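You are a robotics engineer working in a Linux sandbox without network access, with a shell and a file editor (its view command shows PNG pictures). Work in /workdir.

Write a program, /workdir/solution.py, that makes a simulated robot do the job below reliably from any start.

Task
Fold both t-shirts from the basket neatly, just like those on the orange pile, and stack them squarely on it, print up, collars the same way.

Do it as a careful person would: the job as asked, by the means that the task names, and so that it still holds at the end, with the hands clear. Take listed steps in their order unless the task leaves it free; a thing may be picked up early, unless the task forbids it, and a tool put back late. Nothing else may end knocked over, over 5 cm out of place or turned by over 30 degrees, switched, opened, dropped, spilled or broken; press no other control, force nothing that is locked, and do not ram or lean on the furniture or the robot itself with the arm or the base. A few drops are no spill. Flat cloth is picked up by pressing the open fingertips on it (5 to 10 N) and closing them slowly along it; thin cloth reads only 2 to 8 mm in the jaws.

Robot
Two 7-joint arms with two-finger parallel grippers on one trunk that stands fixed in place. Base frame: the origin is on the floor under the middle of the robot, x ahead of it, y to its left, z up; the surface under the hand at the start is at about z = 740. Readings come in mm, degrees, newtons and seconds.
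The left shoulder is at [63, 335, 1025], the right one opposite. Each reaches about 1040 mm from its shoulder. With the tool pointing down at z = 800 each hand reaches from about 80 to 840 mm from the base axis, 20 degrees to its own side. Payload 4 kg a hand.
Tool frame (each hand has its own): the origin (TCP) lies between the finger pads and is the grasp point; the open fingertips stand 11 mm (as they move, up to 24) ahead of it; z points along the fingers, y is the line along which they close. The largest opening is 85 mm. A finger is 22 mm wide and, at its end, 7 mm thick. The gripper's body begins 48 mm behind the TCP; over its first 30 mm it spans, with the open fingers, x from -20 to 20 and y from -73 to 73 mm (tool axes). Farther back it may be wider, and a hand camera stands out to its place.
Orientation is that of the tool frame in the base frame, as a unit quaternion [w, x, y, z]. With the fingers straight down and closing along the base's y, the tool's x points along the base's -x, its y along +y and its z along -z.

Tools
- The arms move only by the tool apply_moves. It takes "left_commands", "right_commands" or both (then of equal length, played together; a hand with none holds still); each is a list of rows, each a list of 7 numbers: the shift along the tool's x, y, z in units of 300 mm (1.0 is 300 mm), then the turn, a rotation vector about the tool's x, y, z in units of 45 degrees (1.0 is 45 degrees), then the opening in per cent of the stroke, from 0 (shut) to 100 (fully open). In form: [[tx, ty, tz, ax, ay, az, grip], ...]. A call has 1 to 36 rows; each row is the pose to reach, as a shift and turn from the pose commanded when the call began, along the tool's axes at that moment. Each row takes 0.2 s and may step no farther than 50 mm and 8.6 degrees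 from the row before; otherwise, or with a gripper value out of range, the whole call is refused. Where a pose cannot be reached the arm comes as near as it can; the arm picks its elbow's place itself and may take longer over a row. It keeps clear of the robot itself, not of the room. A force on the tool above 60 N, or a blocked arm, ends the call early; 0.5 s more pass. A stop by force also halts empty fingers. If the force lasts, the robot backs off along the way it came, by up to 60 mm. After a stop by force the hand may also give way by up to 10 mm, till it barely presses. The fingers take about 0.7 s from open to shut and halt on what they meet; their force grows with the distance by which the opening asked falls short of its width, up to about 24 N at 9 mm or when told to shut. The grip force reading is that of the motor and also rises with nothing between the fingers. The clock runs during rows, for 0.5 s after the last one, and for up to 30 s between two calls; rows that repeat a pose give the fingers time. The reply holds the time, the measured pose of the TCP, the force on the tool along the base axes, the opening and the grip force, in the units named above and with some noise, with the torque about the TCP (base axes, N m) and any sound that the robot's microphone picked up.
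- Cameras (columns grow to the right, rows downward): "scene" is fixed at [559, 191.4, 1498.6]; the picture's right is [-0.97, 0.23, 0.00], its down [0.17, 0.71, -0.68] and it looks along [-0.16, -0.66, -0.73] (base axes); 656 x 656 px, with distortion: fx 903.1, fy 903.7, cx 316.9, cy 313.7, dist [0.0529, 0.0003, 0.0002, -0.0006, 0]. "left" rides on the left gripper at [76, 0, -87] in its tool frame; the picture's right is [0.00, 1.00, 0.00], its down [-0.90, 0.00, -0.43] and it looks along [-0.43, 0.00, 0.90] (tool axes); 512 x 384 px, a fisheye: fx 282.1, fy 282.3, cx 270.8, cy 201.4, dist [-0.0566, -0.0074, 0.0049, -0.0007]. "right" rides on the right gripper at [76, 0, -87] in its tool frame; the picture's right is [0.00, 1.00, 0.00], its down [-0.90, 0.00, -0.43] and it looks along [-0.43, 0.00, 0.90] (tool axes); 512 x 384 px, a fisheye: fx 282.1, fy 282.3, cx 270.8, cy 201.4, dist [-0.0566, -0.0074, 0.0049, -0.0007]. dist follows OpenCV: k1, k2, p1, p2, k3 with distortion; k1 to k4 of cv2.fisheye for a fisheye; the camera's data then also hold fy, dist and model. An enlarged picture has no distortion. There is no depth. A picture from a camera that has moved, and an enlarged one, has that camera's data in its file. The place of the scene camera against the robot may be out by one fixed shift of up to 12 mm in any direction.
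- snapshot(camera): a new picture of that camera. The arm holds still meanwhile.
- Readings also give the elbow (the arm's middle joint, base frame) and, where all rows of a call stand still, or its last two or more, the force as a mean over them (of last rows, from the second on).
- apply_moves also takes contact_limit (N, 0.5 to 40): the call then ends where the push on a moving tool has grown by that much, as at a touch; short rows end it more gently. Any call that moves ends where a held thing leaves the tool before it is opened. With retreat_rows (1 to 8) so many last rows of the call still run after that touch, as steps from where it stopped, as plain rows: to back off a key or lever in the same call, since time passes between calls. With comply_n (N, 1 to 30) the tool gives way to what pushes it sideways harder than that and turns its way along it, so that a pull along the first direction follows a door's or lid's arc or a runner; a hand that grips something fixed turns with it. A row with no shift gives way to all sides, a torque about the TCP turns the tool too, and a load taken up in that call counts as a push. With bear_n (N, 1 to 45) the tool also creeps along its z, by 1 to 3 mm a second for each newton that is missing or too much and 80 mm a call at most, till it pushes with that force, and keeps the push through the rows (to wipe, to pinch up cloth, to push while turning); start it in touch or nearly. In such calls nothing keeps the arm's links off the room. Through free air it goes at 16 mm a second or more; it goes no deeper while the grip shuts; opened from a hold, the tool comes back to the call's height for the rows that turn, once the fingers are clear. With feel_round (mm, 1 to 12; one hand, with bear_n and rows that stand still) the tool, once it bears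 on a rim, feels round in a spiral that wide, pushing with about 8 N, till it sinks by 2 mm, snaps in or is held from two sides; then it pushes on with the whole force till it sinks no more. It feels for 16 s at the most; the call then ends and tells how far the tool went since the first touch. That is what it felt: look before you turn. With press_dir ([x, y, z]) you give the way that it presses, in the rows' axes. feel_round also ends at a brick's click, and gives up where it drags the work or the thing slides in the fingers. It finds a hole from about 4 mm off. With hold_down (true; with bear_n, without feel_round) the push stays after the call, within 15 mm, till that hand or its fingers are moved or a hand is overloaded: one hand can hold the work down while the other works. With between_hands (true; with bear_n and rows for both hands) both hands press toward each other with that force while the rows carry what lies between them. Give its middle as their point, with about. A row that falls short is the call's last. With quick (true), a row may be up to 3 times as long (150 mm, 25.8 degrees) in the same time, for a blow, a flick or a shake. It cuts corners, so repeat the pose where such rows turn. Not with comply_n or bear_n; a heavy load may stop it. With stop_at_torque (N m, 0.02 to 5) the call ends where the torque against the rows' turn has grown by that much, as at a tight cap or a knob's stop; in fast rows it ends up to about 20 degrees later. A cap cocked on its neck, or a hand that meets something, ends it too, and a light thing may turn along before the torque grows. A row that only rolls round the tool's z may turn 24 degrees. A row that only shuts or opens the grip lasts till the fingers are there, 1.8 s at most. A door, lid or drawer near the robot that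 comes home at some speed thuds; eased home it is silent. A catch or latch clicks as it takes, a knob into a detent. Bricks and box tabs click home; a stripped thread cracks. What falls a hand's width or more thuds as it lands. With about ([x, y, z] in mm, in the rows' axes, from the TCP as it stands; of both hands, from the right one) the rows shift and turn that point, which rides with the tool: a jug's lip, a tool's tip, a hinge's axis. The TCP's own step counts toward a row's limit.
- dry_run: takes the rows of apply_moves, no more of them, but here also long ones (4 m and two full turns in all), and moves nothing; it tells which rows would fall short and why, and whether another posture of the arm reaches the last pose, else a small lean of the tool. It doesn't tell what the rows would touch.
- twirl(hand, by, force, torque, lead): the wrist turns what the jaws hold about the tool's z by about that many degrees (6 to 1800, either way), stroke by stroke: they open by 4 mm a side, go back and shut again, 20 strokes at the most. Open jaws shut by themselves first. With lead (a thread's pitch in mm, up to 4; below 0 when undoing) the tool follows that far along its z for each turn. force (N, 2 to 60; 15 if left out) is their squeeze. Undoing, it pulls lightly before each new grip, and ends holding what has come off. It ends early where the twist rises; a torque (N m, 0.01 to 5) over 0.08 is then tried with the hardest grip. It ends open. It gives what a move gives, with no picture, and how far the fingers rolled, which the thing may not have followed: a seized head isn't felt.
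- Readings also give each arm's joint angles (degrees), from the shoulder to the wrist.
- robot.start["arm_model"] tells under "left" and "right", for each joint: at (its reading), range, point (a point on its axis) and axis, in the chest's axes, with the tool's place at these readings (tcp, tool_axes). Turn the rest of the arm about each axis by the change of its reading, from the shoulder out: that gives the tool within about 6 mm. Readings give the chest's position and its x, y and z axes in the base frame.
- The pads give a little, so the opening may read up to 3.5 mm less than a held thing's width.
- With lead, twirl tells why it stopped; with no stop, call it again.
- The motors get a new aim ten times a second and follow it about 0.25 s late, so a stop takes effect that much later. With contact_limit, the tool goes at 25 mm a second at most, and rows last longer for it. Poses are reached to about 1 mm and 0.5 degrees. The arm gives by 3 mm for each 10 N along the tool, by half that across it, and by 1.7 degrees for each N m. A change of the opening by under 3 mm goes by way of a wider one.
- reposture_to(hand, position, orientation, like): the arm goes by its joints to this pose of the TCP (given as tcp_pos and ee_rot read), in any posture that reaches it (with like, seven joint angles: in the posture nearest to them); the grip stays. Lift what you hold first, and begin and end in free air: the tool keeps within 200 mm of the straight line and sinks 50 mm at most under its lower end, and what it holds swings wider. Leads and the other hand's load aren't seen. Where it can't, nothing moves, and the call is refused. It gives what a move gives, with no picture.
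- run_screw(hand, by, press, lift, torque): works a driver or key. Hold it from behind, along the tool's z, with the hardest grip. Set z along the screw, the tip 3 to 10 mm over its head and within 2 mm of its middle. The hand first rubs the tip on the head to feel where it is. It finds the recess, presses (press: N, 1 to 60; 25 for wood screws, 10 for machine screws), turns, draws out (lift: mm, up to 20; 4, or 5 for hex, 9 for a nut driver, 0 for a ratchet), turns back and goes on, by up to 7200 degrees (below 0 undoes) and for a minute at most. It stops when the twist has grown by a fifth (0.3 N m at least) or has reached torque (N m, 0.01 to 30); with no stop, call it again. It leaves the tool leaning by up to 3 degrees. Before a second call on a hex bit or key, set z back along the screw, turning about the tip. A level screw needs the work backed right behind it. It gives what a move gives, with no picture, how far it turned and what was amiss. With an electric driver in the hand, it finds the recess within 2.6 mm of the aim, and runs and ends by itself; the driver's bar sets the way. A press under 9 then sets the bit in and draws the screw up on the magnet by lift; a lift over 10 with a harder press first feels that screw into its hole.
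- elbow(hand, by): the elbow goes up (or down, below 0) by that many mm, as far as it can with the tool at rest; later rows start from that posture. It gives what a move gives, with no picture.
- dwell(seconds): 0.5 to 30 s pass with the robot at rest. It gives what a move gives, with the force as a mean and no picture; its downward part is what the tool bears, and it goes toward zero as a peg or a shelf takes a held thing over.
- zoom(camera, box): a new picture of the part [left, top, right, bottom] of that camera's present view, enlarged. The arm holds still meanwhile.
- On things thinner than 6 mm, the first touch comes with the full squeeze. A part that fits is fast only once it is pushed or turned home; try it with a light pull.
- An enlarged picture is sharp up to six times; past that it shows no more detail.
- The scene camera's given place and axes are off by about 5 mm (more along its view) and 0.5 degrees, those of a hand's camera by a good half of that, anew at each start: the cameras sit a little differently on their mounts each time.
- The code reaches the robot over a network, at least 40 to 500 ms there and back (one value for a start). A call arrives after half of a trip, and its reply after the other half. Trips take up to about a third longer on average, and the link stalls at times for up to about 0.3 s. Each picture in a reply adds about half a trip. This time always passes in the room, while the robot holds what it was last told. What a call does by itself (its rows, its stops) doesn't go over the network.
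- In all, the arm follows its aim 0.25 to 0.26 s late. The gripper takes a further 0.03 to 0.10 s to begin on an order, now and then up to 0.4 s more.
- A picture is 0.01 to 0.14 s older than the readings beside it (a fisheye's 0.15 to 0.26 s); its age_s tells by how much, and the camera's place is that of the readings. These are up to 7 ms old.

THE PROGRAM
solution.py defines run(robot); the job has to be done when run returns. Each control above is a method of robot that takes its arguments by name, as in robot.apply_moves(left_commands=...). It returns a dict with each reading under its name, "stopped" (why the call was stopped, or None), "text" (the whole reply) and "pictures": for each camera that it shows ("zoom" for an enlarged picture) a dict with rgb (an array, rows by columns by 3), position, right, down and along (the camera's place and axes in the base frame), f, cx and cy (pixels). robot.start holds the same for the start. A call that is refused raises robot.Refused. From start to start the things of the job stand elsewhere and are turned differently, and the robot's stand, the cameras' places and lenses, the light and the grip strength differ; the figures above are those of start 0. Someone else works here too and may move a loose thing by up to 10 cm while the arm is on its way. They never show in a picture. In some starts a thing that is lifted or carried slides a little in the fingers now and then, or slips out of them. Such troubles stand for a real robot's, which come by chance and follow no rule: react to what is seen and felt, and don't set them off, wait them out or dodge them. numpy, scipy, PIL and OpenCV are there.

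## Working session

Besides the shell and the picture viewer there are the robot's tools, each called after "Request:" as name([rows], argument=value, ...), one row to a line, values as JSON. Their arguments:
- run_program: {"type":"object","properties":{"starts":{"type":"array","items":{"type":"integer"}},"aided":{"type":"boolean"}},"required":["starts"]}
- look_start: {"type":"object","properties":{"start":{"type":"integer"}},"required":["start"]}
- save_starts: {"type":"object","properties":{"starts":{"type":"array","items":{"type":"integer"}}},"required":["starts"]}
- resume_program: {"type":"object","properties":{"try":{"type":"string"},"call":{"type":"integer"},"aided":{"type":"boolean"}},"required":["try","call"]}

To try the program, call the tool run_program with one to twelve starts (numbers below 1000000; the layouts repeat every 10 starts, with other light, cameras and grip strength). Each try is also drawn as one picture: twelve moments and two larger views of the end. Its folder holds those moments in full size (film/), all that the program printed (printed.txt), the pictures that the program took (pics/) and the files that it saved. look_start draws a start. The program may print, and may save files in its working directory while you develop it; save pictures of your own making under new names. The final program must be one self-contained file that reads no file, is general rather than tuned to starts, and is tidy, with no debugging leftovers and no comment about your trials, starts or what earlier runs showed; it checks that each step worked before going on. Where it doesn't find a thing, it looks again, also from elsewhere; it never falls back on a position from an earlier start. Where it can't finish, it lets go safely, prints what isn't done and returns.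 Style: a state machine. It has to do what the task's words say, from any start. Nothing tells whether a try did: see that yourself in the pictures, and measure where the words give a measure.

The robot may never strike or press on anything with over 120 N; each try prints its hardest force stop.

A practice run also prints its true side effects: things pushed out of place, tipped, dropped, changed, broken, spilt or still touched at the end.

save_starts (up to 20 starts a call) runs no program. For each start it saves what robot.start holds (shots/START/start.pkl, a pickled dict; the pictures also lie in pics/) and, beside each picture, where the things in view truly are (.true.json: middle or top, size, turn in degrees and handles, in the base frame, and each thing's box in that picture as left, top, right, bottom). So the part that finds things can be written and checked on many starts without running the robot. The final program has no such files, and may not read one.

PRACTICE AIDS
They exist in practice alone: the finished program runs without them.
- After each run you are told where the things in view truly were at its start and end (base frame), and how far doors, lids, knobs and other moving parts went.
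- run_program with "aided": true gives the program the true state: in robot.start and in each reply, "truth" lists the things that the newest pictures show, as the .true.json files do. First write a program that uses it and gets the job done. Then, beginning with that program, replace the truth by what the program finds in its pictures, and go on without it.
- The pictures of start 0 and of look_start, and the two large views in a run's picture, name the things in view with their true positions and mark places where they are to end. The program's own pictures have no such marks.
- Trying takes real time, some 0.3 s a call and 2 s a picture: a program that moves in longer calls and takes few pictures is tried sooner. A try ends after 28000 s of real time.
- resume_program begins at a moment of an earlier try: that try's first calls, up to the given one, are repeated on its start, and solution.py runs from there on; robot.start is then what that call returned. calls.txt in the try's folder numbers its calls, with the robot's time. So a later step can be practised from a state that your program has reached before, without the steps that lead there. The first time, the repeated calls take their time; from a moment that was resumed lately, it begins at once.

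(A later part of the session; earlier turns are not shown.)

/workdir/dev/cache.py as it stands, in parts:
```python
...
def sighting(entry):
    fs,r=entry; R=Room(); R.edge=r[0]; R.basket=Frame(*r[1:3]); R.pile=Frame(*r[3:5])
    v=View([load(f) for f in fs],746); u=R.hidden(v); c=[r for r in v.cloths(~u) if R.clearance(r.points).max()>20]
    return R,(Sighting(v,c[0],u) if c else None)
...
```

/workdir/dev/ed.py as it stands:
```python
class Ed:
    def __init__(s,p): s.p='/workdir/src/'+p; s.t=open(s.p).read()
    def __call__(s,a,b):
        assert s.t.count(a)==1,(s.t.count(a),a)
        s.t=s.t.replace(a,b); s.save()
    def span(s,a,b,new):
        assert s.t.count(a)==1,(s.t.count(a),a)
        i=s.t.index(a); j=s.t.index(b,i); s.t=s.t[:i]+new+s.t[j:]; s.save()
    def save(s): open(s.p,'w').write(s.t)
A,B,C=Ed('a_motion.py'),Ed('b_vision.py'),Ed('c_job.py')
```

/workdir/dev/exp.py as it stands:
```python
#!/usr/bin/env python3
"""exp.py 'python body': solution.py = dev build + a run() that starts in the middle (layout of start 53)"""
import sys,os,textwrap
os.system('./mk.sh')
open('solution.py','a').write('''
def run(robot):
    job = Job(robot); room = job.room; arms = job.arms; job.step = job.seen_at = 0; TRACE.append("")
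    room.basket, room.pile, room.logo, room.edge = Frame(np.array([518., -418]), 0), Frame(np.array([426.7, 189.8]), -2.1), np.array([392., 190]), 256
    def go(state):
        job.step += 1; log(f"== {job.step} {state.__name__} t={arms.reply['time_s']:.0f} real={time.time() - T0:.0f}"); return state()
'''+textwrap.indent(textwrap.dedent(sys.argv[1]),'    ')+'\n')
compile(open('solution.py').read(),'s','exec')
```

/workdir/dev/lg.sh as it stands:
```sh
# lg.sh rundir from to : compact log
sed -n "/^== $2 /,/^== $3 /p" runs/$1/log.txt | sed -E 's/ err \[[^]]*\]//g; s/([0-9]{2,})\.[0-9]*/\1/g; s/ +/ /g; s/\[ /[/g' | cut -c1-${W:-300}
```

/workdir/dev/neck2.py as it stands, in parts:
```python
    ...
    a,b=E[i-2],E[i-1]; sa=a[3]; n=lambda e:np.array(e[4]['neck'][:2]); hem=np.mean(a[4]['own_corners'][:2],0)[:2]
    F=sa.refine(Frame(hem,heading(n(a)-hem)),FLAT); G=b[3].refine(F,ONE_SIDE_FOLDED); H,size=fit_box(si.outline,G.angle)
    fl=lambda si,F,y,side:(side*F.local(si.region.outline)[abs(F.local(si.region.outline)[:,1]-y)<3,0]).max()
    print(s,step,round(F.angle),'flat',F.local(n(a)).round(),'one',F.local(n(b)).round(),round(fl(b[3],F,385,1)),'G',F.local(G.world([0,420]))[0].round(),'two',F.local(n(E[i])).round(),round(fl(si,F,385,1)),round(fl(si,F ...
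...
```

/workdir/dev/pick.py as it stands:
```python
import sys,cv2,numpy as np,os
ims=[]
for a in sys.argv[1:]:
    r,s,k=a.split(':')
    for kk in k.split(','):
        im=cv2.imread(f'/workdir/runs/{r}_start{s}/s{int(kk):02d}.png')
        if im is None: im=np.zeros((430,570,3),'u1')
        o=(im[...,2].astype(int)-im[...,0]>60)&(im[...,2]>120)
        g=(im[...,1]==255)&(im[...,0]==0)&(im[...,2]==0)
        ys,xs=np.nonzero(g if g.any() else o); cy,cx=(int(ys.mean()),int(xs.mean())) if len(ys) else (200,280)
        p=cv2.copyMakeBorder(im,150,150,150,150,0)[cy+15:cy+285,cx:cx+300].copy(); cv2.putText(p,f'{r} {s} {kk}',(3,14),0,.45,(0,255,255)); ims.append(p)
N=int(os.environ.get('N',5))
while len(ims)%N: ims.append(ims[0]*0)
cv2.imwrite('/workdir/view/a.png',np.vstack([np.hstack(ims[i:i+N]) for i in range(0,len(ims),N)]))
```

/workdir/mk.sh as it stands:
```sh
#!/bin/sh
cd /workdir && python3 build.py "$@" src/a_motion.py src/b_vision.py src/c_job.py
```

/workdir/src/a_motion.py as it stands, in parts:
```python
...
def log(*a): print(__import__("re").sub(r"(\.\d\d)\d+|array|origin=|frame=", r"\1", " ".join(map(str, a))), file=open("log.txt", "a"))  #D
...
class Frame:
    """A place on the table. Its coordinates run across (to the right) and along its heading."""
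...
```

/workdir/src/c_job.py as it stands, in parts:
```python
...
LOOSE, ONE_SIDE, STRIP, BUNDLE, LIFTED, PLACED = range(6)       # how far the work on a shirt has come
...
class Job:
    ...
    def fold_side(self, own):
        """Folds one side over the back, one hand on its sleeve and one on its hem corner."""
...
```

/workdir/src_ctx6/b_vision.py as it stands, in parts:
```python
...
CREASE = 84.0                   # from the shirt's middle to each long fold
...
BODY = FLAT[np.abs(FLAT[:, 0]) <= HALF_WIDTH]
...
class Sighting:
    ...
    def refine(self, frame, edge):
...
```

View /workdir/view/a.png

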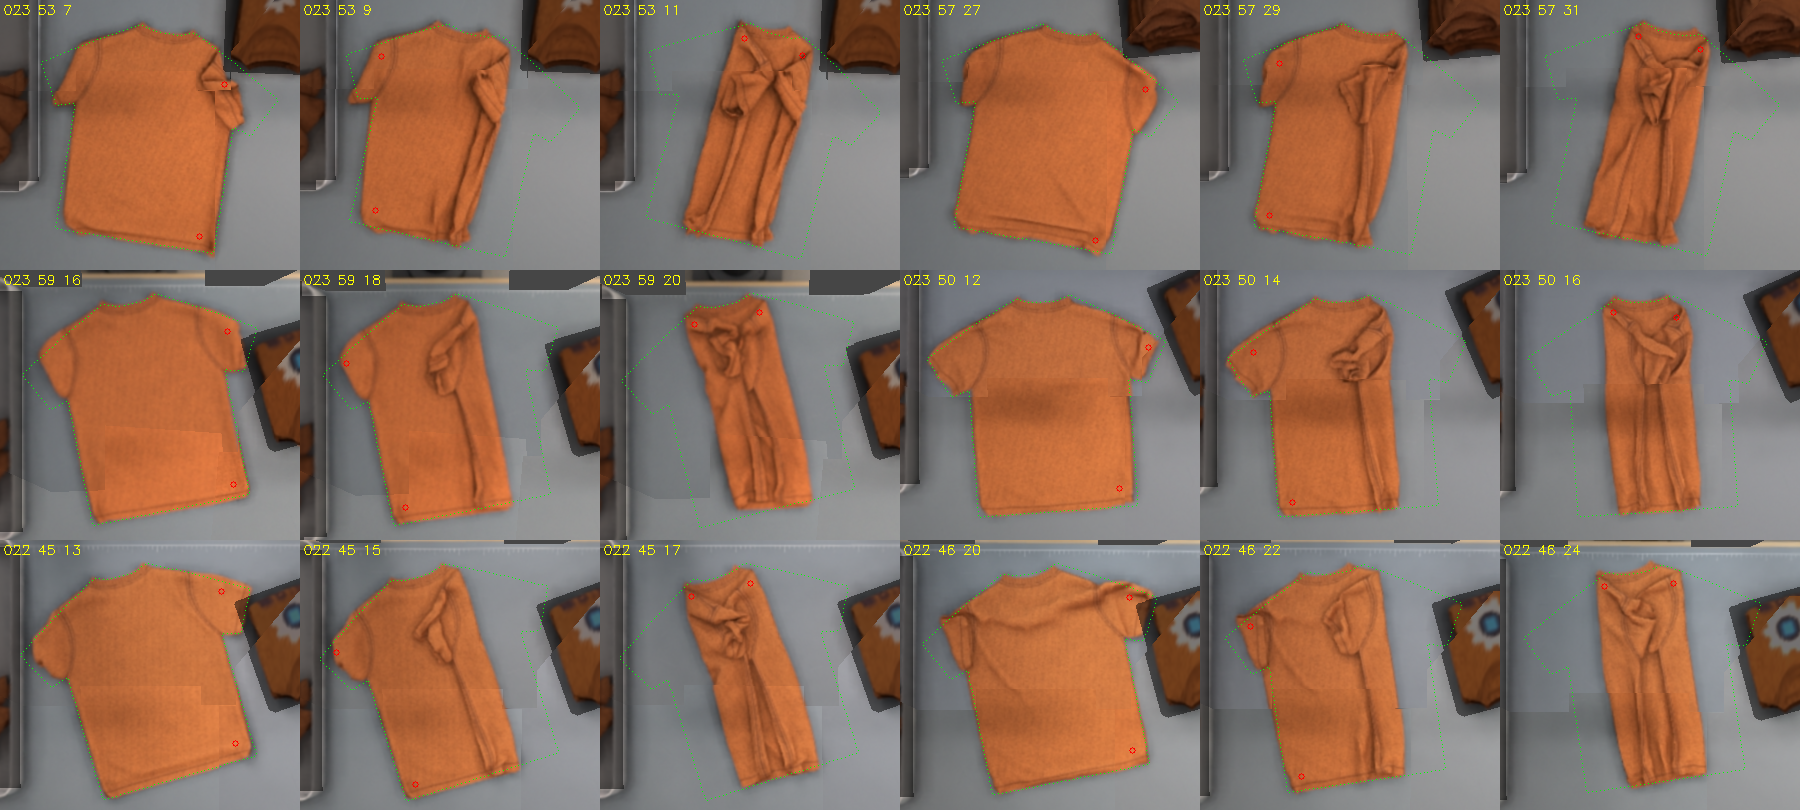

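```bash
cd /workdir && sed -i "s/    if prev!='fold_second_side'.*/    if i<2 or not all(e[4] for e in E[i-2:i+1]) or not (t['lies_open']<.58<E[i-1][4]['lies_open']<.82<E[i-2][4]['lies_open']) or 'fold' not in prev+E[i-1][2]: continue/; s/,0\]).max()/,0]).max(initial=0)/" dev/neck2.py && python3 dev/neck2.py | sed 's/\.0//g; s/\.//g'
```

```text
20 15 -179 flat [  2 426] one [ -1 431] 89 G 3 two [-13 435] 81 79 strip -9
21 3 176 flat [  2 421] one [ 16 429] 80 G 4 two [106  74] 0 0 strip 16
21 15 -167 flat [ -8 420] one [ -9 428] 89 G 6 two [ -9 430] 93 72 strip -16
22 5 -167 flat [ -5 417] one [ -8 428] 85 G 1 two [ 21 192] 9 72 strip 84
22 15 -160 flat [-24 399] one [-33 408] 84 G 6 two [-36 420] 84 106 strip -29
22 42 -162 flat [-10 408] one [-11 426] 88 G -1 two [-26 433] 72 86 strip -18
23 15 167 flat [  3 400] one [ -7 430] 97 G 5 two [ -1 450] 102 71 strip -17
23 42 172 flat [ -7 420] one [-11 432] 89 G -11 two [-13 442] 89 95 strip -8
27 13 171 flat [  7 411] one [ -5 431] 75 G -9 two [ -1 439] 83 87 strip 3
29 5 171 flat [  1 424] one [ -1 432] 88 G 3 two [ 17 221] 0 147 strip 83
29 15 -170 flat [-11 418] one [-18 430] 80 G -2 two [ -9 441] 90 92 strip -7
32 5 -172 flat [ -1 424] one [-11 427] 85 G 1 two [-99 189] 0 187 strip 81
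33 19 174 flat [  1 425] one [-36 429] 60 G -28 two [  1 444] 98 87 strip 4
34 14 -165 flat [ -1 423] one [-11 439] 71 G -17 two [ -8 421] 78 64 strip -19
34 30 -163 flat [ -4 416] one [-14 433] 78 G -6 two [-12 409] 83 89 strip -15
35 13 -164 flat [ -1 424] one [ -0 424] 76 G -1 two [ 16 405] 91 62 strip -3
35 26 -163 flat [  9 422] one [-10 431] 78 G -6 two [ -1 414] 88 67 strip -17
36 20 -169 flat [  4 425] one [ -6 442] 70 G -15 two [ -9 407] 68 89 strip -2
38 13 -161 flat [ -4 426] one [-11 438] 75 G -8 two [-36 456] 58 102 strip -5
42 14 -158 flat [  5 422] one [  8 420] 88 G 6 two [-10 429] 75 88 strip 5
42 32 -161 flat [  6 422] one [  0 433] 81 G -2 two [ -2 445] 81 91 strip 4
43 13 168 flat [ -1 417] one [-10 420] 80 G -4 two [  4 432] 95 86 strip -2
44 5 170 flat [  1 420] one [ -9 424] 74 G -8 two [ 14 336] 14 140 strip 71
44 23 -160 flat [ -0 428] one [ -3 432] 77 G -8 two [-25 436] 60 92 strip -1
45 3 -162 flat [ -4 423] one [ -5 434] 91 G -1 two [ 59 306] 91 20 strip 69
45 19 -164 flat [ -4 422] one [ -8 429] 77 G -8 two [-26 420] 63 90 strip -15
46 3 -165 flat [  0 422] one [ -7 432] 79 G -3 two [ 46 144] 0 0 strip -5
46 26 -169 flat [ -8 416] one [ -7 419] 101 G 19 two [  2 431] 111 61 strip -22
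48 3 -170 flat [ -6 419] one [-12 426] 77 G -3 two [-16  67] 0 0 strip 5
48 21 -162 flat [ -8 419] one [-14 429] 88 G 2 two [-18 435] 84 82 strip -23
50 3 -160 flat [ -6 425] one [-17 439] 77 G -10 two [ 96 315] 123 0 strip 41
50 18 -176 flat [ -3 423] one [ -2 431] 94 G 4 two [  2 439] 98 72 strip -9
51 3 179 flat [ -1 424] one [ -8 442] 94 G -1 two [89 78] 0 0 strip 18
51 14 -161 flat [ -1 422] one [ -7 430] 77 G -7 two [-17 435] 67 94 strip 1
52 5 -161 flat [ -1 424] one [ -1 424] 81 G -3 two [ 24 182] 3 65 strip 86
52 13 -161 flat [  3 424] one [  1 424] 85 G 4 two [-15 434] 76 83 strip -7
53 14 171 flat [ -5 419] one [-11 418] 98 G 20 two [ -9 428] 106 59 strip -38
53 41 171 flat [ -1 418] one [ -6 419] 103 G 22 two [  5 432] 113 57 strip -28
57 13 170 flat [ -4 418] one [-13 423] 86 G 2 two [ -8 431] 96 74 strip -17
59 22 -169 flat [ -1 424] one [ -7 435] 81 G -5 two [-17 442] 71 102 strip -2
```

View /workdir/view/a.png

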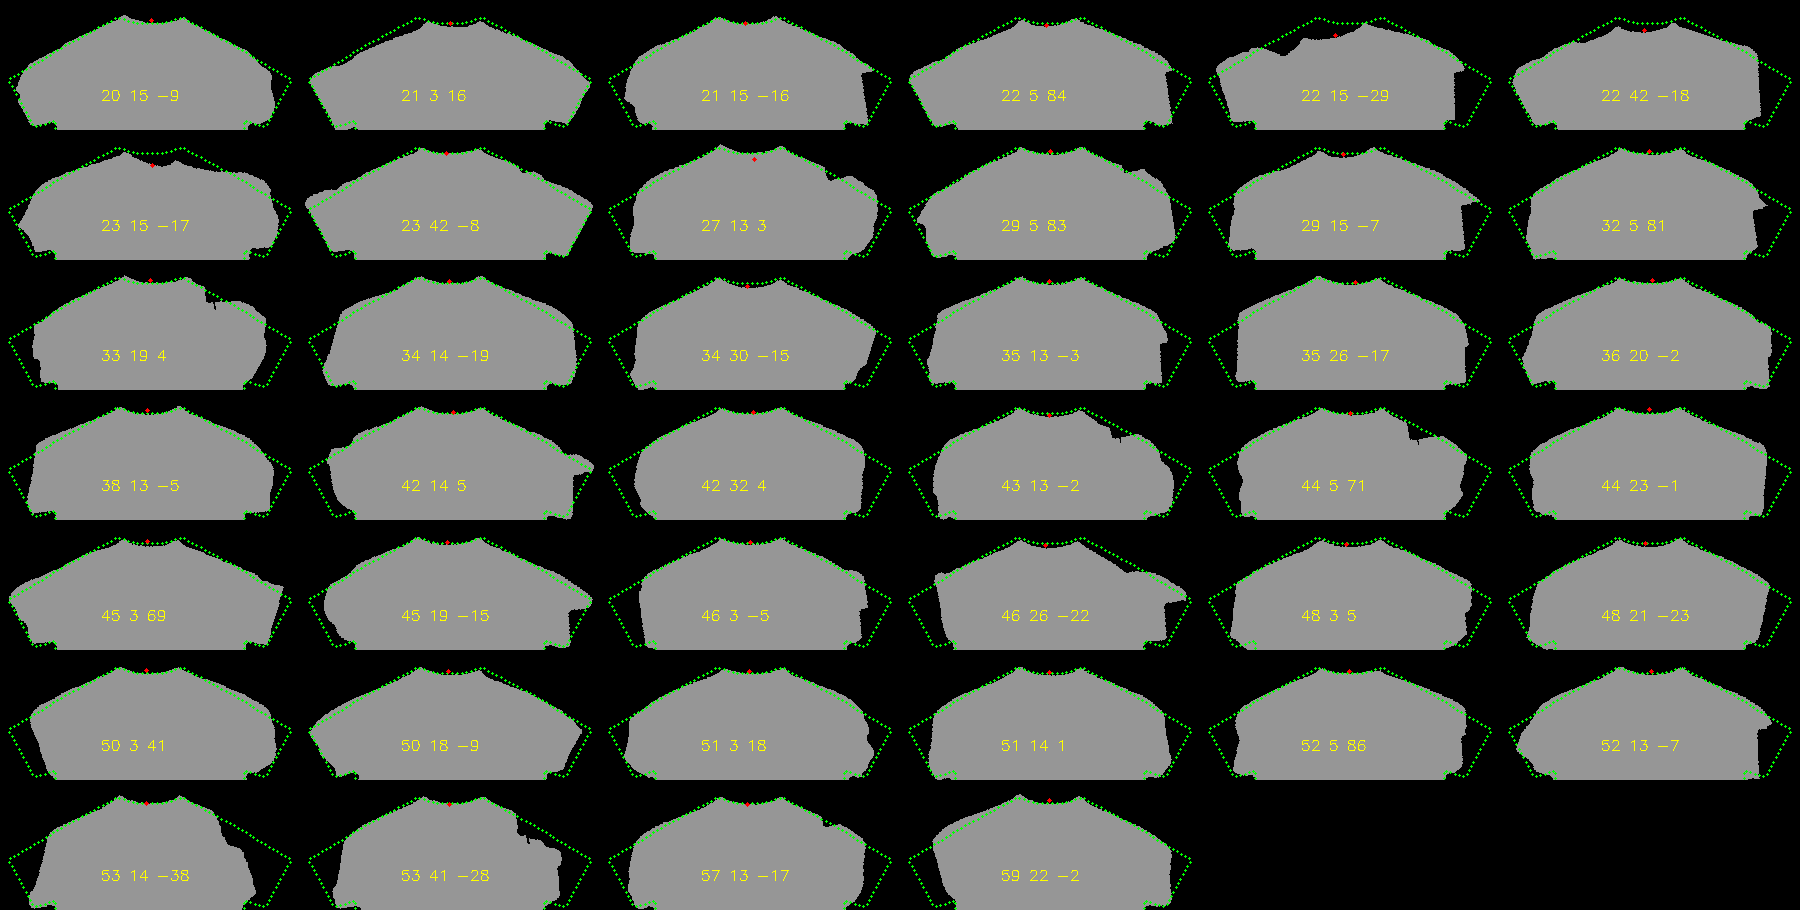

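```bash
cd /workdir && PYTHONPATH=dev python3 - <<'E'
from ed import *
C('''        self.stage = STRIP
        return self.fold_side("right")''','''        self.stage = STRIP
        self.shirt = self.sighting.refine(self.shirt, BODY[BODY[:, 0] < CREASE - 15])
        return self.fold_side("right")''')
E
./mk.sh; sed -i 's/H,size=fit_box/G2=b[3].refine(G,BODY[BODY[:,0]<CREASE-15]); H,size=fit_box/; s/^    print(s,step.*/    if step>8: print(s,step,round(F.angle),"one",round(fl(b[3],F,385,1)-F.local(n(b))[0]),"Gerr",-G.local(n(b))[0].round(),"G2err",-G2.local(n(b))[0].round(),"hem",G.local(G2.origin)[0].round(),"two",round(fl(si,F,385,1)-F.local(n(E[i]))[0]),round(fl(si,F,385,-1)+F.local(n(E[i]))[0]),"w",[round(fl(si,H,y,1)+fl(si,H,y,-1)) for y in(-190,-100,0,80,170)])/' dev/neck2.py; python3 dev/neck2.py | sed 's/\.0//g'
```

```text
20 15 -179 one 90 Gerr 4 G2err -1 hem -0 two 94 66 w [173, 177, 175, 167, 160]
21 15 -167 one 98 Gerr 15 G2err -5 hem 0 two 101 63 w [169, 175, 171, 165, 164]
22 15 -160 one 117 Gerr 39 G2err 32 hem -1 two 120 71 w [165, 176, 175, 167, 189]
22 42 -162 one 99 Gerr 10 G2err 4 hem 2 two 97 60 w [159, 169, 165, 159, 160]
23 15 167 one 105 Gerr 13 G2err -1 hem -8 two 102 70 w [172, 169, 169, 167, 173]
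23 42 172 one 101 Gerr -0 G2err -4 hem -0 two 102 81 w [178, 181, 183, 180, 181]
27 13 171 one 80 Gerr -4 G2err -8 hem 0 two 84 86 w [164, 173, 172, 168, 169]
29 15 -170 one 98 Gerr 16 G2err 15 hem -2 two 99 83 w [166, 174, 175, 174, 180]
33 19 174 one 96 Gerr 8 G2err 25 hem -12 two 97 88 w [166, 175, 173, 167, 179]
34 14 -165 one 82 Gerr -6 G2err -7 hem 3 two 85 57 w [71, 154, 112, 135, 140]
34 30 -163 one 93 Gerr 9 G2err 9 hem 6 two 95 77 w [59, 185, 126, 148, 169]
35 13 -164 one 77 Gerr -1 G2err 0 hem 6 two 75 78 w [68, 156, 130, 156, 159]
35 26 -163 one 88 Gerr 4 G2err 3 hem 17 two 89 66 w [63, 187, 139, 160, 152]
36 20 -169 one 76 Gerr -9 G2err -6 hem 6 two 77 80 w [56, 191, 137, 151, 159]
38 13 -161 one 87 Gerr 3 G2err 3 hem 9 two 94 66 w [162, 171, 172, 165, 158]
42 14 -158 one 80 Gerr -2 G2err -8 hem -2 two 85 78 w [173, 175, 175, 173, 163]
42 32 -161 one 80 Gerr -2 G2err -6 hem 2 two 82 89 w [168, 168, 172, 172, 167]
43 13 168 one 90 Gerr 5 G2err 3 hem 0 two 91 90 w [178, 172, 174, 175, 180]
44 23 -160 one 80 Gerr -5 G2err -5 hem 2 two 85 67 w [150, 167, 167, 163, 152]
45 19 -164 one 85 Gerr 1 G2err 0 hem 2 two 88 65 w [162, 170, 165, 161, 155]
46 26 -169 one 108 Gerr 26 G2err 2 hem 2 two 108 63 w [160, 172, 176, 172, 172]
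48 21 -162 one 102 Gerr 17 G2err 6 hem 4 two 102 64 w [179, 182, 175, 168, 165]
50 18 -176 one 96 Gerr 6 G2err 5 hem 0 two 97 74 w [165, 173, 176, 167, 170]
51 14 -161 one 83 Gerr -0 G2err -4 hem 3 two 84 76 w [168, 176, 179, 167, 160]
52 13 -161 one 84 Gerr 3 G2err -8 hem 2 two 90 68 w [167, 175, 173, 166, 158]
53 14 171 one 109 Gerr 31 G2err 4 hem 16 two 114 50 w [182, 174, 176, 179, 165]
53 41 171 one 109 Gerr 28 G2err 8 hem 5 two 107 63 w [170, 180, 176, 175, 168]
57 13 170 one 100 Gerr 16 G2err -0 hem 2 two 104 66 w [165, 173, 172, 168, 169]
59 22 -169 one 88 Gerr 2 G2err 2 hem 0 two 89 85 w [154, 166, 161, 158, 172]
```

```bash
cd /workdir && PYTHONPATH=dev python3 - <<'E'
from ed import *
C('self.fold_side("left")','self.fold_side("left", 10)')
C('self.fold_side("right")','self.fold_side("right", 26)')
C('''    def fold_side(self, own):
        """Folds one side over the back, one hand on its sleeve and one on its hem corner."""''','''    def fold_side(self, own, sleeve_slack):
        """Folds one side over the back, one hand on its sleeve and one on its hem corner.

        Each hand stops short of its mirror image by the slack that the round fold takes up.
        """''')
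C('zip(hands, (20, 16), (35, 25))','zip(hands, (sleeve_slack, 18), (35, 25))')
E
python3 dev/exp.py '
import json, os
todo = json.load(open("/workdir/dev/todo.json")); PARAMS.update(todo[0]); json.dump(todo[1:], open("/workdir/dev/todo.json", "w"))
class Si:
    class region: centre = np.array([548., -51])
job.sighting = Si; globals()["sketch"] = lambda *a: 0; job.retakes = 2
carry = job.carry
def once(*a, **k):
    print(PARAMS, "shut", [arms.opening(h) for h in HANDS], end=" "); carry(*a, **k); arms.reply = robot.dwell(seconds=1)
    print("lifted", [arms.opening(h) for h in HANDS], [arms.aim[h][:3].round() for h in HANDS]); raise StopIteration
job.carry = once
try: go(job.stack)
except StopIteration: pass
'; echo '[{"sdip":0},{"sdip":7},{"sdip":4,"push":13}]' > dev/todo.json
```

```text
(no output)
```

Request:
resume_program(try="024_start53", call=129)

```text
start 53: the program ran to its end; ended at 407 s after 12 calls; force stops 0; side effects: club shirt1 is still touched; picture: runs/025_start53/film.png
truly, at the start (base frame, mm): orange t-shirt middle [633.0, -411.0, 770.0], its own corners (two of the hem, then the upper outer ends) [[616.0, -403.0, 745.0], [650.0, -461.0, 745.0], [672.0, -498.0, 749.0], [568.0, -337.0, 745.0]], the middle of its top edge [634.0, -526.0, 745.0], 24% lying open; orange t-shirt middle [394.0, -418.0, 766.0], its own corners (two of the hem, then the upper outer ends) [[446.0, -411.0, 749.0], [427.0, -419.0, 746.0], [357.0, -360.0, 745.0], [479.0, -496.0, 745.0]], the middle of its top edge [346.0, -462.0, 746.0], 22% lying open; folded orange t-shirt middle [423.0, 188.0, 771.0], turned -93.0 degrees; shirt basket middle [519.0, -426.0, 765.0], turned -90.0 degrees; folded orange t-shirt middle [433.0,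 189.0, 750.0], turned -95.0 degrees
truly, at the end (base frame, mm): orange t-shirt middle [634.0, -411.0, 770.0], its own corners (two of the hem, then the upper outer ends) [[616.0, -403.0, 745.0], [650.0, -461.0, 745.0], [672.0, -498.0, 749.0], [568.0, -337.0, 745.0]], the middle of its top edge [634.0, -526.0, 745.0], 24% lying open; orange t-shirt middle [459.0, -65.0, 917.0], its own corners (two of the hem, then the upper outer ends) [[460.0, -4.0, 1012.0], [472.0, -122.0, 1011.0], [457.0, -108.0, 868.0], [459.0, -55.0, 894.0]], the middle of its top edge [466.0, -104.0, 1018.0], 11% lying open; folded orange t-shirt middle [423.0, 188.0, 771.0], turned -93.0 degrees; folded orange t-shirt middle [433.0, 189.0, 750.0], turned -95.0 degrees; shirt basket middle [519.0, -426.0, 765.0], turned -90.0 degrees
{'sdip': 0} shut [4.1, 6.6] lifted [4.1, 6.6] [array([ 458.,   -3., 1010.]), array([ 466., -113., 1010.])]
```

Request:
resume_program(try="024_start53", call=129)

```text
start 53: the program ran to its end; ended at 410 s after 14 calls; force stops 0; side effects: club shirt1 is still touched; picture: runs/026_start53/film.png
truly, at the start (base frame, mm): orange t-shirt middle [633.0, -411.0, 770.0], its own corners (two of the hem, then the upper outer ends) [[616.0, -403.0, 745.0], [650.0, -461.0, 745.0], [672.0, -498.0, 749.0], [568.0, -337.0, 745.0]], the middle of its top edge [634.0, -526.0, 745.0], 24% lying open; orange t-shirt middle [394.0, -418.0, 766.0], its own corners (two of the hem, then the upper outer ends) [[446.0, -411.0, 749.0], [427.0, -419.0, 746.0], [357.0, -360.0, 745.0], [479.0, -496.0, 745.0]], the middle of its top edge [346.0, -462.0, 746.0], 22% lying open; folded orange t-shirt middle [423.0, 188.0, 771.0], turned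 -93.0 degrees; shirt basket middle [519.0, -426.0, 765.0], turned -90.0 degrees; folded orange t-shirt middle [433.0, 189.0, 750.0], turned -95.0 degrees
truly, at the end (base frame, mm): orange t-shirt middle [634.0, -411.0, 770.0], its own corners (two of the hem, then the upper outer ends) [[616.0, -403.0, 745.0], [650.0, -461.0, 745.0], [672.0, -498.0, 749.0], [568.0, -337.0, 745.0]], the middle of its top edge [634.0, -526.0, 745.0], 24% lying open; orange t-shirt middle [454.0, -62.0, 919.0], its own corners (two of the hem, then the upper outer ends) [[460.0, -8.0, 1013.0], [469.0, -117.0, 1015.0], [455.0, -105.0, 869.0], [456.0, -58.0, 897.0]], the middle of its top edge [462.0, -99.0, 1018.0], 10% lying open; folded orange t-shirt middle [423.0, 188.0, 771.0], turned -93.0 degrees; folded orange t-shirt middle [433.0, 189.0, 750.0], turned -95.0 degrees; shirt basket middle [519.0, -426.0, 765.0], turned -90.0 degrees
{'sdip': 7} shut [6.9, 7.1] lifted [4.7, 7.1] [array([ 457.,   -3., 1011.]), array([ 466., -113., 1011.])]
```

Request:
resume_program(try="024_start53", call=129)

```text
start 53: the program ran to its end; ended at 409 s after 14 calls; force stops 0; side effects: club shirt1 is still touched; picture: runs/027_start53/film.png
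truly, at the start (base frame, mm): orange t-shirt middle [633.0, -411.0, 770.0], its own corners (two of the hem, then the upper outer ends) [[616.0, -403.0, 745.0], [650.0, -461.0, 745.0], [672.0, -498.0, 749.0], [568.0, -337.0, 745.0]], the middle of its top edge [634.0, -526.0, 745.0], 24% lying open; orange t-shirt middle [394.0, -418.0, 766.0], its own corners (two of the hem, then the upper outer ends) [[446.0, -411.0, 749.0], [427.0, -419.0, 746.0], [357.0, -360.0, 745.0], [479.0, -496.0, 745.0]], the middle of its top edge [346.0, -462.0, 746.0], 22% lying open; folded orange t-shirt middle [423.0, 188.0, 771.0], turned -93.0 degrees; shirt basket middle [519.0, -426.0, 765.0], turned -90.0 degrees; folded orange t-shirt middle [433.0, 189.0, 750.0], turned -95.0 degrees
truly, at the end (base frame, mm): orange t-shirt middle [634.0, -411.0, 770.0], its own corners (two of the hem, then the upper outer ends) [[616.0, -403.0, 745.0], [650.0, -461.0, 745.0], [672.0, -498.0, 749.0], [568.0, -337.0, 745.0]], the middle of its top edge [634.0, -526.0, 745.0], 24% lying open; orange t-shirt middle [454.0, -61.0, 919.0], its own corners (two of the hem, then the upper outer ends) [[460.0, -4.0, 1013.0], [469.0, -117.0, 1018.0], [455.0, -105.0, 869.0], [457.0, -56.0, 895.0]], the middle of its top edge [463.0, -98.0, 1017.0], 10% lying open; folded orange t-shirt middle [423.0, 188.0, 771.0], turned -93.0 degrees; folded orange t-shirt middle [433.0, 189.0, 750.0], turned -95.0 degrees; shirt basket middle [519.0, -426.0, 765.0], turned -90.0 degrees
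{'sdip': 4, 'push': 13} shut [6.0, 5.9] lifted [4.9, 5.9] [array([ 457.,   -3., 1010.]), array([ 466., -113., 1010.])]
```

```bash
cd /workdir; ls runs | tail -3; for d in $(ls runs | tail -3); do W=200 sh dev/lg.sh $d 1 2 | grep rows | tail -n +2; done; ls runs/$(ls runs | tail -1)/film
```

```text
025_start53
026_start53
027_start53
 397: 2 rows 3.3s/43 | l [632 4.4 746 94 1.7 -21 ] o 60 F [-1.2 -0.7 5.1] E [395 217 1253] d-3 | r [641 -92 745 274 -1.9 20] o 60 F [-0.2 0.3 2.8] E [407 -266 1251] d1
 399: 3 rows 1.5s/26 | l [632 4.3 745 94 1.4 -21 ] o 61 F [-1.7 0.1 11] E [395 218 1252] d-1 | r [642 -91 744 274 -2.1 21] o 61 F [-0.6 0.9 9.2] E [409 -268 1249] d-1
 402: 9 rows 2.7s/58 | l [603 4.5 754 94 1.7 -20] o 4.1 F [-0.3 0.6 2.3] E [381 220 1276] d-2 | r [610 -96 753 274 -1.3 21 ] o 6.6 F [-0.2 0.7 0.3] E [394 -271 1277] d1
 404: 9 rows 2.7s/59 | l [458 -1.4 1010 94 1.4 -19] o 4.1 F [-0.7 -1.6 -1.6] E [191 258 1420] d1 | r [468 -117 1009 274 -1.4 19] o 6.6 F [-0.1 1.1 0.3] E [190 -303 1422] d-4
 398: 2 rows 3.2s/29 | l [630 4.7 748 94 -5.5 -21] o 60 F [0.3 0. 0.7] E [412 217 1224] d-0 | r [640 -91 748 274 -8.6 20] o 59 F [0.5 0.3 0.2] E [428 -263 1222] d2
 399: 3 rows 1.5s/25 | l [631 5.3 743 94 -5.4 -21] o 60 F [-0.3 -0.3 3.9] E [414 222 1221] d6 | r [641 -93 743 274 -8.5 20] o 60 F [-1.5 -0.4 3.3] E [427 -266 1215] d-1
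 400: 2 rows 1.3s/22 | l [632 5.1 743 94 -5.5 -21] o 60 F [-0.3 0.8 5. ] E [418 222 1224] d2 | r [641 -93 743 274 -8.3 20] o 60 F [-0.4 -0.1 4.9] E [430 -263 1218] d1
 402: 2 rows 1.3s/20 | l [632 5. 743 94 -5.4 -21] o 60 F [-1.7 0.7 6.5] E [418 222 1224] d3 | r [641 -93 742 274 -8.1 20] o 60 F [-0.5 -0.4 5.2] E [430 -263 1218] d1
 405: 9 rows 2.8s/76 | l [604 4.5 753 94 -5.1 -21] o 6.9 F [1.3 0.2 3.3] E [400 221 1250] d-1 | r [612 -96 752 274 -8.5 20] o 7.1 F [0.1 0.1 2.5] E [414 -266 1248] d2
 407: 9 rows 2.7s/60 | l [457 -1.6 1009 94 1.3 -19] o 4.7 F [0.7 -1. -0.4] E [188 257 1416] d1 | r [465 -112 1008 274 -1.4 18] o 7.1 F [0.4 1.1 0.2] E [190 -300 1424] d1
 397: 2 rows 3.2s/31 | l [630 4.5 746 94 -2.3 -21] o 60 F [-0.3 -0.2 1.7] E [405 216 1240] d0 | r [640 -91 746 274 -5.5 20] o 59 F [0.4 1. 0.2] E [418 -266 1236] d1
 399: 3 rows 1.5s/29 | l [631 4.1 744 94 -2.3 -21] o 61 F [-0.3 -0.6 7.1] E [406 220 1236] d5 | r [641 -92 743 274 -5.6 20] o 60 F [1. 1.2 4.1] E [422 -263 1234] d3
 400: 2 rows 1.3s/21 | l [631 3.8 744 94 -2.3 -21] o 61 F [0. 0.2 8.6] E [406 220 1236] d1 | r [641 -92 742 274 -5.6 20] o 60 F [-0.7 1.7 8.3] E [421 -264 1230] d1
 401: 2 rows 1.3s/25 | l [631 3.8 743 94 -2.5 -21] o 61 F [-0.5 0.6 9.6] E [409 218 1235] d-2 | r [641 -92 741 274 -5.7 20] o 61 F [-1.2 1.1 9.4] E [421 -264 1230] d1
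 404: 9 rows 2.8s/67 | l [603 4.3 752 94 -2. -21] o 6.0 F [1.4 -0.5 4.5] E [390 218 1260] d-3 | r [612 -97 750 274 -5.4 20] o 5.9 F [1.7 1.2 2.8] E [406 -268 1261] d2
 407: 9 rows 2.7s/60 | l [457 -1.7 1009 94 1.5 -19] o 4.9 F [-0.2 -1.8 -0.9] E [190 258 1417] d2 | r [466 -112 1010 274 -1.3 19] o 5.9 F [0.5 2. 0.4] E [186 -302 1427] d-2
00_371s.png
01_371s.png
02_371s.png
03_393s.png
04_393s.png
05_393s.png
06_393s.png
07_393s.png
08_393s.png
09_409s.png
10_409s.png
11_409s.png
```

```bash
cd /workdir && grep -n "robot's body" runs/0[12]*/log.txt | cut -d: -f1,2 | sort | uniq | head; grep -B9 "robot's body" runs/023_start53/log.txt | sed -E 's/ err \[[^]]*\]//g; s/([0-9]{2,})\.[0-9]*/\1/g; s/ +/ /g' | cut -c1-420; grep -h "SETBACK" runs/02[0-3]*/log.txt | sort | uniq -c; grep -h "short by" runs/02[23]*/log.txt | grep -o "\(left\|right\) hand.*" | cut -c1-220
```

```text
runs/021_start35/log.txt:169
runs/023_start53/log.txt:243
 594: travel 6.9s/6 left [ 430 430 1050 0. 10 0. 85] [-18 3. 0. 100 -3. 68 19] [-11, 2.5, 7.5, 99, -3.7, 68, 19] 
 597: travel 2.8s/3 right [806 -41 876 365 18 2.3 38 ] [ 23 66 0. 24 5. 72 -18] [22, 66, -1.6, 22, 6.9, 73, -18] 
 598: 3 rows 1.6s/1 | r [808 -41 807 365 18 2.1] o 38 F [ 0.5 -0.4 -0.4] E [ 423 -183 1178] d1
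 601: 2 rows 3.2s/8 | r [808 -41 748 365 18 2.1] o 38 F [ 0.4 -1.1 0.2] E [ 431 -178 1153] d3
 603: 3 rows 1.6s/9 | r [807 -42 744 365 18 2.1] o 38 F [-0.2 0.6 3.4] E [ 432 -178 1153] d2
 604: 2 rows 1.3s/8 | r [807 -41 744 365 18 2.3] o 38 F [ 0.6 -0.4 2.7] E [ 430 -179 1153] d0
 606: 2 rows 1.2s/9 | r [809 -41 743 365 18 2.2] o 39 F [-1. -0.7 6.9] E [ 430 -180 1153] d-0
 608: 9 rows 2.7s/16 | r [808 -60 747 365 18 2.4] o 3.2 F [ 0.3 0. -0.3] E [ 433 -189 1164] d3
 616: 35 rows 8.1s/55 | r [ 634 -30 1022 280 30 4.4] o 3.2 F [-0.7 -0.7 -0.2] E [ 199 -202 1400] d1
 619: 10 rows 3.0s/23 | r [318 -88 765 280 26 -6.4] o 3.2 F [-0.3 -0.6 0.1] E [ 28 -54 1338] d-9 right hand out of reach, approached as far as the arm can: row 10 (row 10: the arm would meet the robot's body; short by 21 mm and 2.0 degrees)
     10 SETBACK a hand has no cloth
    197 SETBACK a move fell short
      6 SETBACK there is no room for an elbow
left hand out of reach, approached as far as the arm can: row 4 (row 4: the arm would meet the other arm; short by 15.0 mm and 0.0 degrees)
left hand out of reach, approached as far as the arm can: row 1 (row 1: joint 7 at its end (1 is at the shoulder); short by 24.0 mm and 1.0 degrees)
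left hand out of reach, approached as far as the arm can: row 1 (row 1: joint 6, 7 at its end (1 is at the shoulder); short by 16.0 mm and 1.0 degrees)
left hand out of reach, approached as far as the arm can: row 1 (row 1: joint 6, 7 at its end (1 is at the shoulder); short by 21.0 mm and 5.0 degrees)
left hand out of reach, approached as far as the arm can: row 2 (row 2: joint 6, 7 at its end (1 is at the shoulder); short by 6.0 mm and 0.0 degrees)
left hand out of reach, approached as far as the arm can: row 19 (row 19: joint 4 at its end (1 is at the shoulder); short by 5.0 mm and 0.0 degrees)
right hand out of reach, approached as far as the arm can: row 10 (row 10: the arm would meet the robot's body; short by 21.0 mm and 2.0 degrees)
left hand out of reach, approached as far as the arm can: row 18 (row 18: joint 4 at its end (1 is at the shoulder); short by 4.0 mm and 0.0 degrees)
```

```bash
cd /workdir && grep -h "^==" runs/023_start59/log.txt | awk '{printf "%s:%s ",$2,$3}' | cut -c1-2000; echo; grep -h "^==" runs/023_start52/log.txt | awk '{printf "%s:%s ",$2,$3}' | cut -c300-2000; cat dev/sk.py | head -20
```

```text
0:survey 1:inspect 2:fetch 3:inspect 4:stretch 5:inspect 6:spread 7:turn_aside 8:inspect 9:spread 10:inspect 11:stretch 12:inspect 13:spread 14:inspect 15:spread 16:inspect 17:fold_first_side 18:inspect 19:fold_second_side 20:inspect 21:fold_in_half 22:inspect 23:stack 24:inspect 25:stack 26:inspect 27:stack 28:check_pile 29:inspect 30:fetch 31:inspect 32:stretch 33:inspect 34:spread 35:turn_aside 36:inspect 37:spread 38:inspect 39:stretch 40:inspect 41:draw_out 42:inspect 43:stretch 44:inspect 45:spread 

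6:inspect 27:fold_second_side 28:inspect 29:fold_in_half 30:recover 31:recover 32:inspect 33:stack 34:draw_out 35:inspect 36:stretch 37:inspect 38:draw_out 39:inspect 40:draw_out 41:inspect 42:spread 43:turn_aside 44:inspect 45:stretch 46:inspect 47:spread 
#!/usr/bin/env python3
"""sk.py run [starts..] : sketches, one block of rows per start; env N cols, H height, FROM/TO index"""
import sys,glob,cv2,os,numpy as np
run=sys.argv[1]; N=int(os.environ.get('N',10)); H=int(os.environ.get('H',200)); a=int(os.environ.get('FROM',0)); b=int(os.environ.get('TO',99))
ds=[f'runs/{run}_start{s}' for s in sys.argv[2:]] or sorted(glob.glob(f'runs/{run}_start*'))
rows=[]
for d in ds:
    ims=[]
    for f in sorted(glob.glob(d+'/s[0-9]*.png'),key=lambda f:int(os.path.basename(f)[1:-4]))[a:b]:
        im=cv2.imread(f); lab=im[408:430,:150].copy(); im=im[15:415,70:450].copy(); im[-30:,:200]=cv2.resize(lab,(200,30)); cv2.putText(im,d.split('start')[1],(280,392),0,.8,(255,255,255),2)
        ims.append(cv2.resize(im,(H*380//400,H),interpolation=cv2.INTER_AREA))
    if not ims: continue
    while len(ims)%N: ims.append(ims[0]*0)
    rows+=[np.hstack(ims[i:i+N]) for i in range(0,len(ims),N)]
cv2.imwrite('view/a.png',np.vstack(rows))
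```

```bash
cd /workdir && N=7 python3 dev/pick.py 023:59:3,5,8,10,12,14,16 023:59:31,33,36,38,40,42,44 023:52:32,35,37,39,41,44,46
```

```text
(no output)
```

View /workdir/view/a.png

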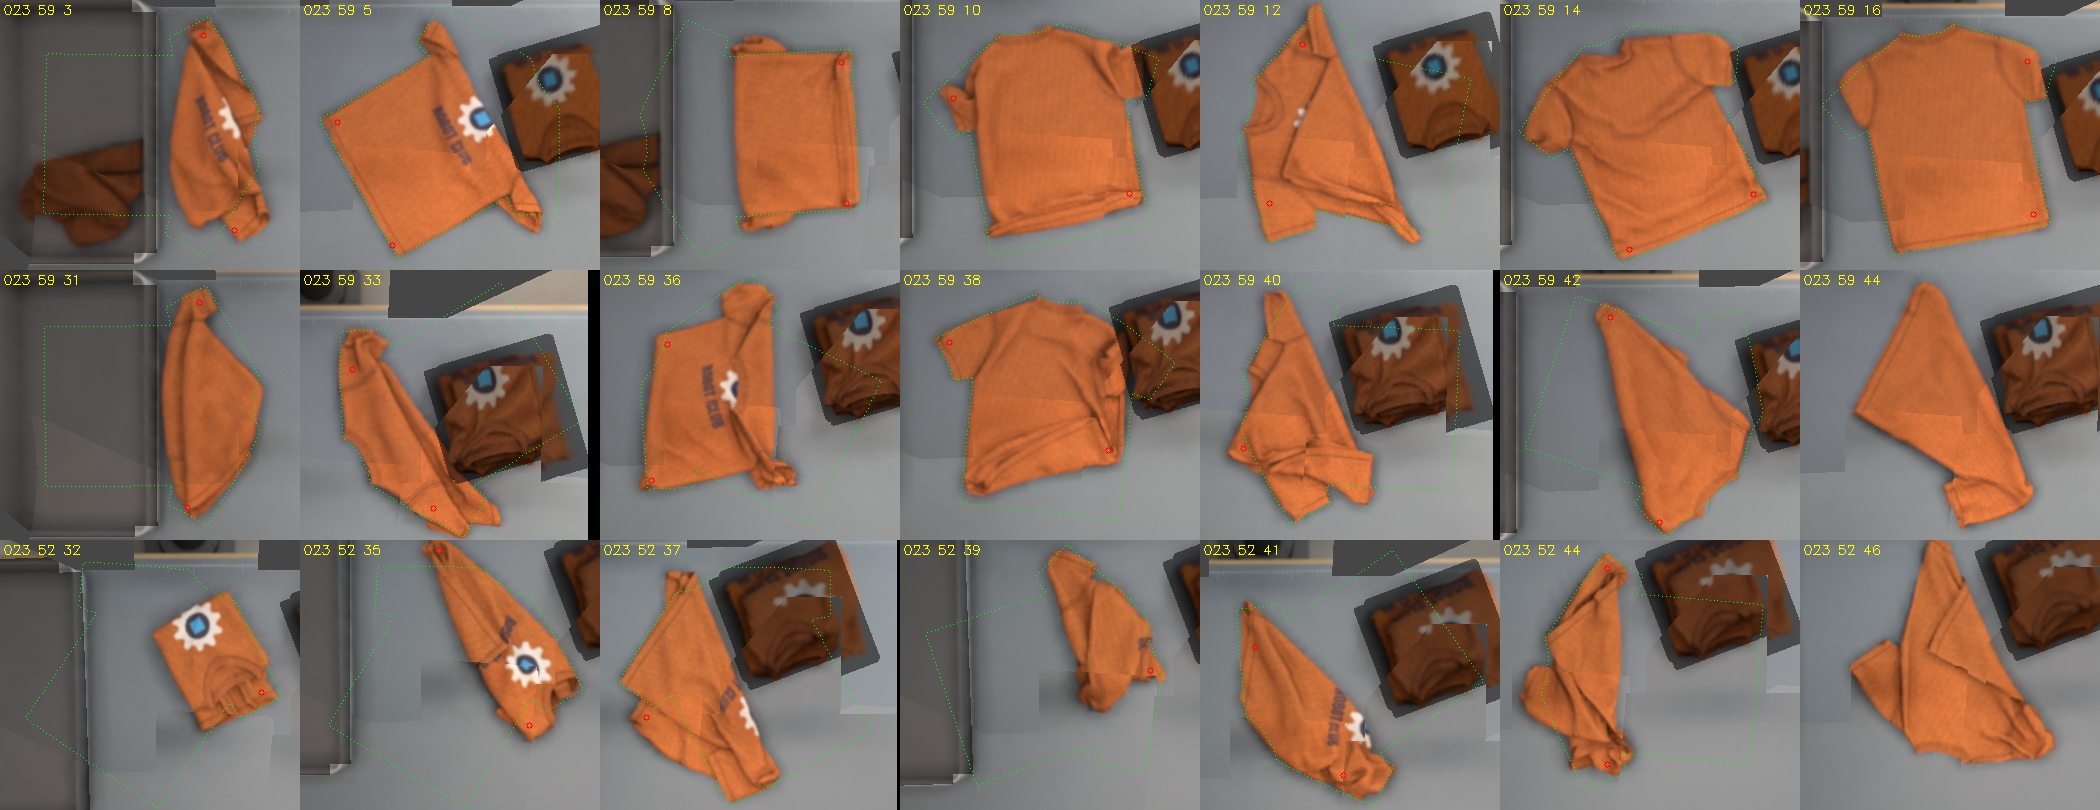

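```bash
cd /workdir && cat > dev/after.py <<'E'
import sys,re,glob
for d in sorted(glob.glob('runs/02[0-3]_start*'))+sys.argv[1:]:
    B=open(d+'/log.txt').read().split('== ')[1:]
    for i,blk in enumerate(B[:-2]):
        h=blk.split('\n')[0].split()
        if not h[1].startswith('spread') or 'inspect' not in B[i+1][:20] or B[i+2].split()[1][:4] in('fold','spre'): continue
        print(d[5:],h[0],B[i+2].split()[1],re.findall(r'plan \S+ \S+ (Frame.*?angle=\d+)',blk)[-1:],re.findall(r'  hem (.*)',B[i+1]),re.findall(r'holds (.{0,9})',B[i+1]))
E
python3 dev/after.py | cut -c1-260
```

```text
021_start34 31 stretch ['Frame(([750.,  90.]), angle=195'] ['Frame(([745.8,  94.1]), angle=196) top Frame(([762.1, -51.8]), angle=152.52) 0.57 body 0.67 sleeves 0.0 long [471.7]'] ['[]']
022_start42 19 stretch ['Frame(([820., 140.]), angle=200'] ['None top Frame(([431. ,  11.1]), angle=353.91) 0.64 body 0.17 sleeves 0.52 long [443.4]'] ['[]']
022_start44 4 stretch ['Frame(([760., 110.]), angle=200'] ['None top Frame(([ 438.3, -124.1]), angle=55.01) 0.68 body 0.37 sleeves 0.43 long [495.8]'] ['[]']
022_start45 4 stretch ['Frame(([680., -20.]), angle=195'] ['None top Frame(([759.2, -62.5]), angle=215.71) 0.67 body 0.58 sleeves 0.5 long [491.8]'] ['[]']
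022_start46 4 stretch ['Frame(([710.,  20.]), angle=190'] ['None top Frame(([ 346.6, -146.2]), angle=43.92) 0.64 body 0.33 sleeves 0.5 long [479.2]'] ['[]']
022_start48 4 stretch ['Frame(([800.,  70.]), angle=200'] ['None top Frame(([ 468. , -141.7]), angle=52.63) 0.67 body 0.34 sleeves 0.5 long [482.9]'] ['[]']
023_start53 23 stretch ['Frame(([890., -90.]), angle=170'] ['None top Frame(([423.3,  91.1]), angle=325.45) 0.75 body 0.41 sleeves 0.0 long [439.3]'] ['[]']
023_start59 9 stretch ['Frame(([820., 120.]), angle=190'] ['Frame(([832.4, 121.5]), angle=190) top Frame(([864.6, 138.3]), angle=194.00) 0.76 body 0.48 sleeves 0.16 long [460.]'] ['[]']
023_start59 37 stretch ['Frame(([820., 120.]), angle=190'] ['Frame(([813.9, 122.7]), angle=192) top Frame(([884.6,  96.5]), angle=171.64) 0.81 body 0.46 sleeves 0.5 long [442.1]'] ['[]']
```

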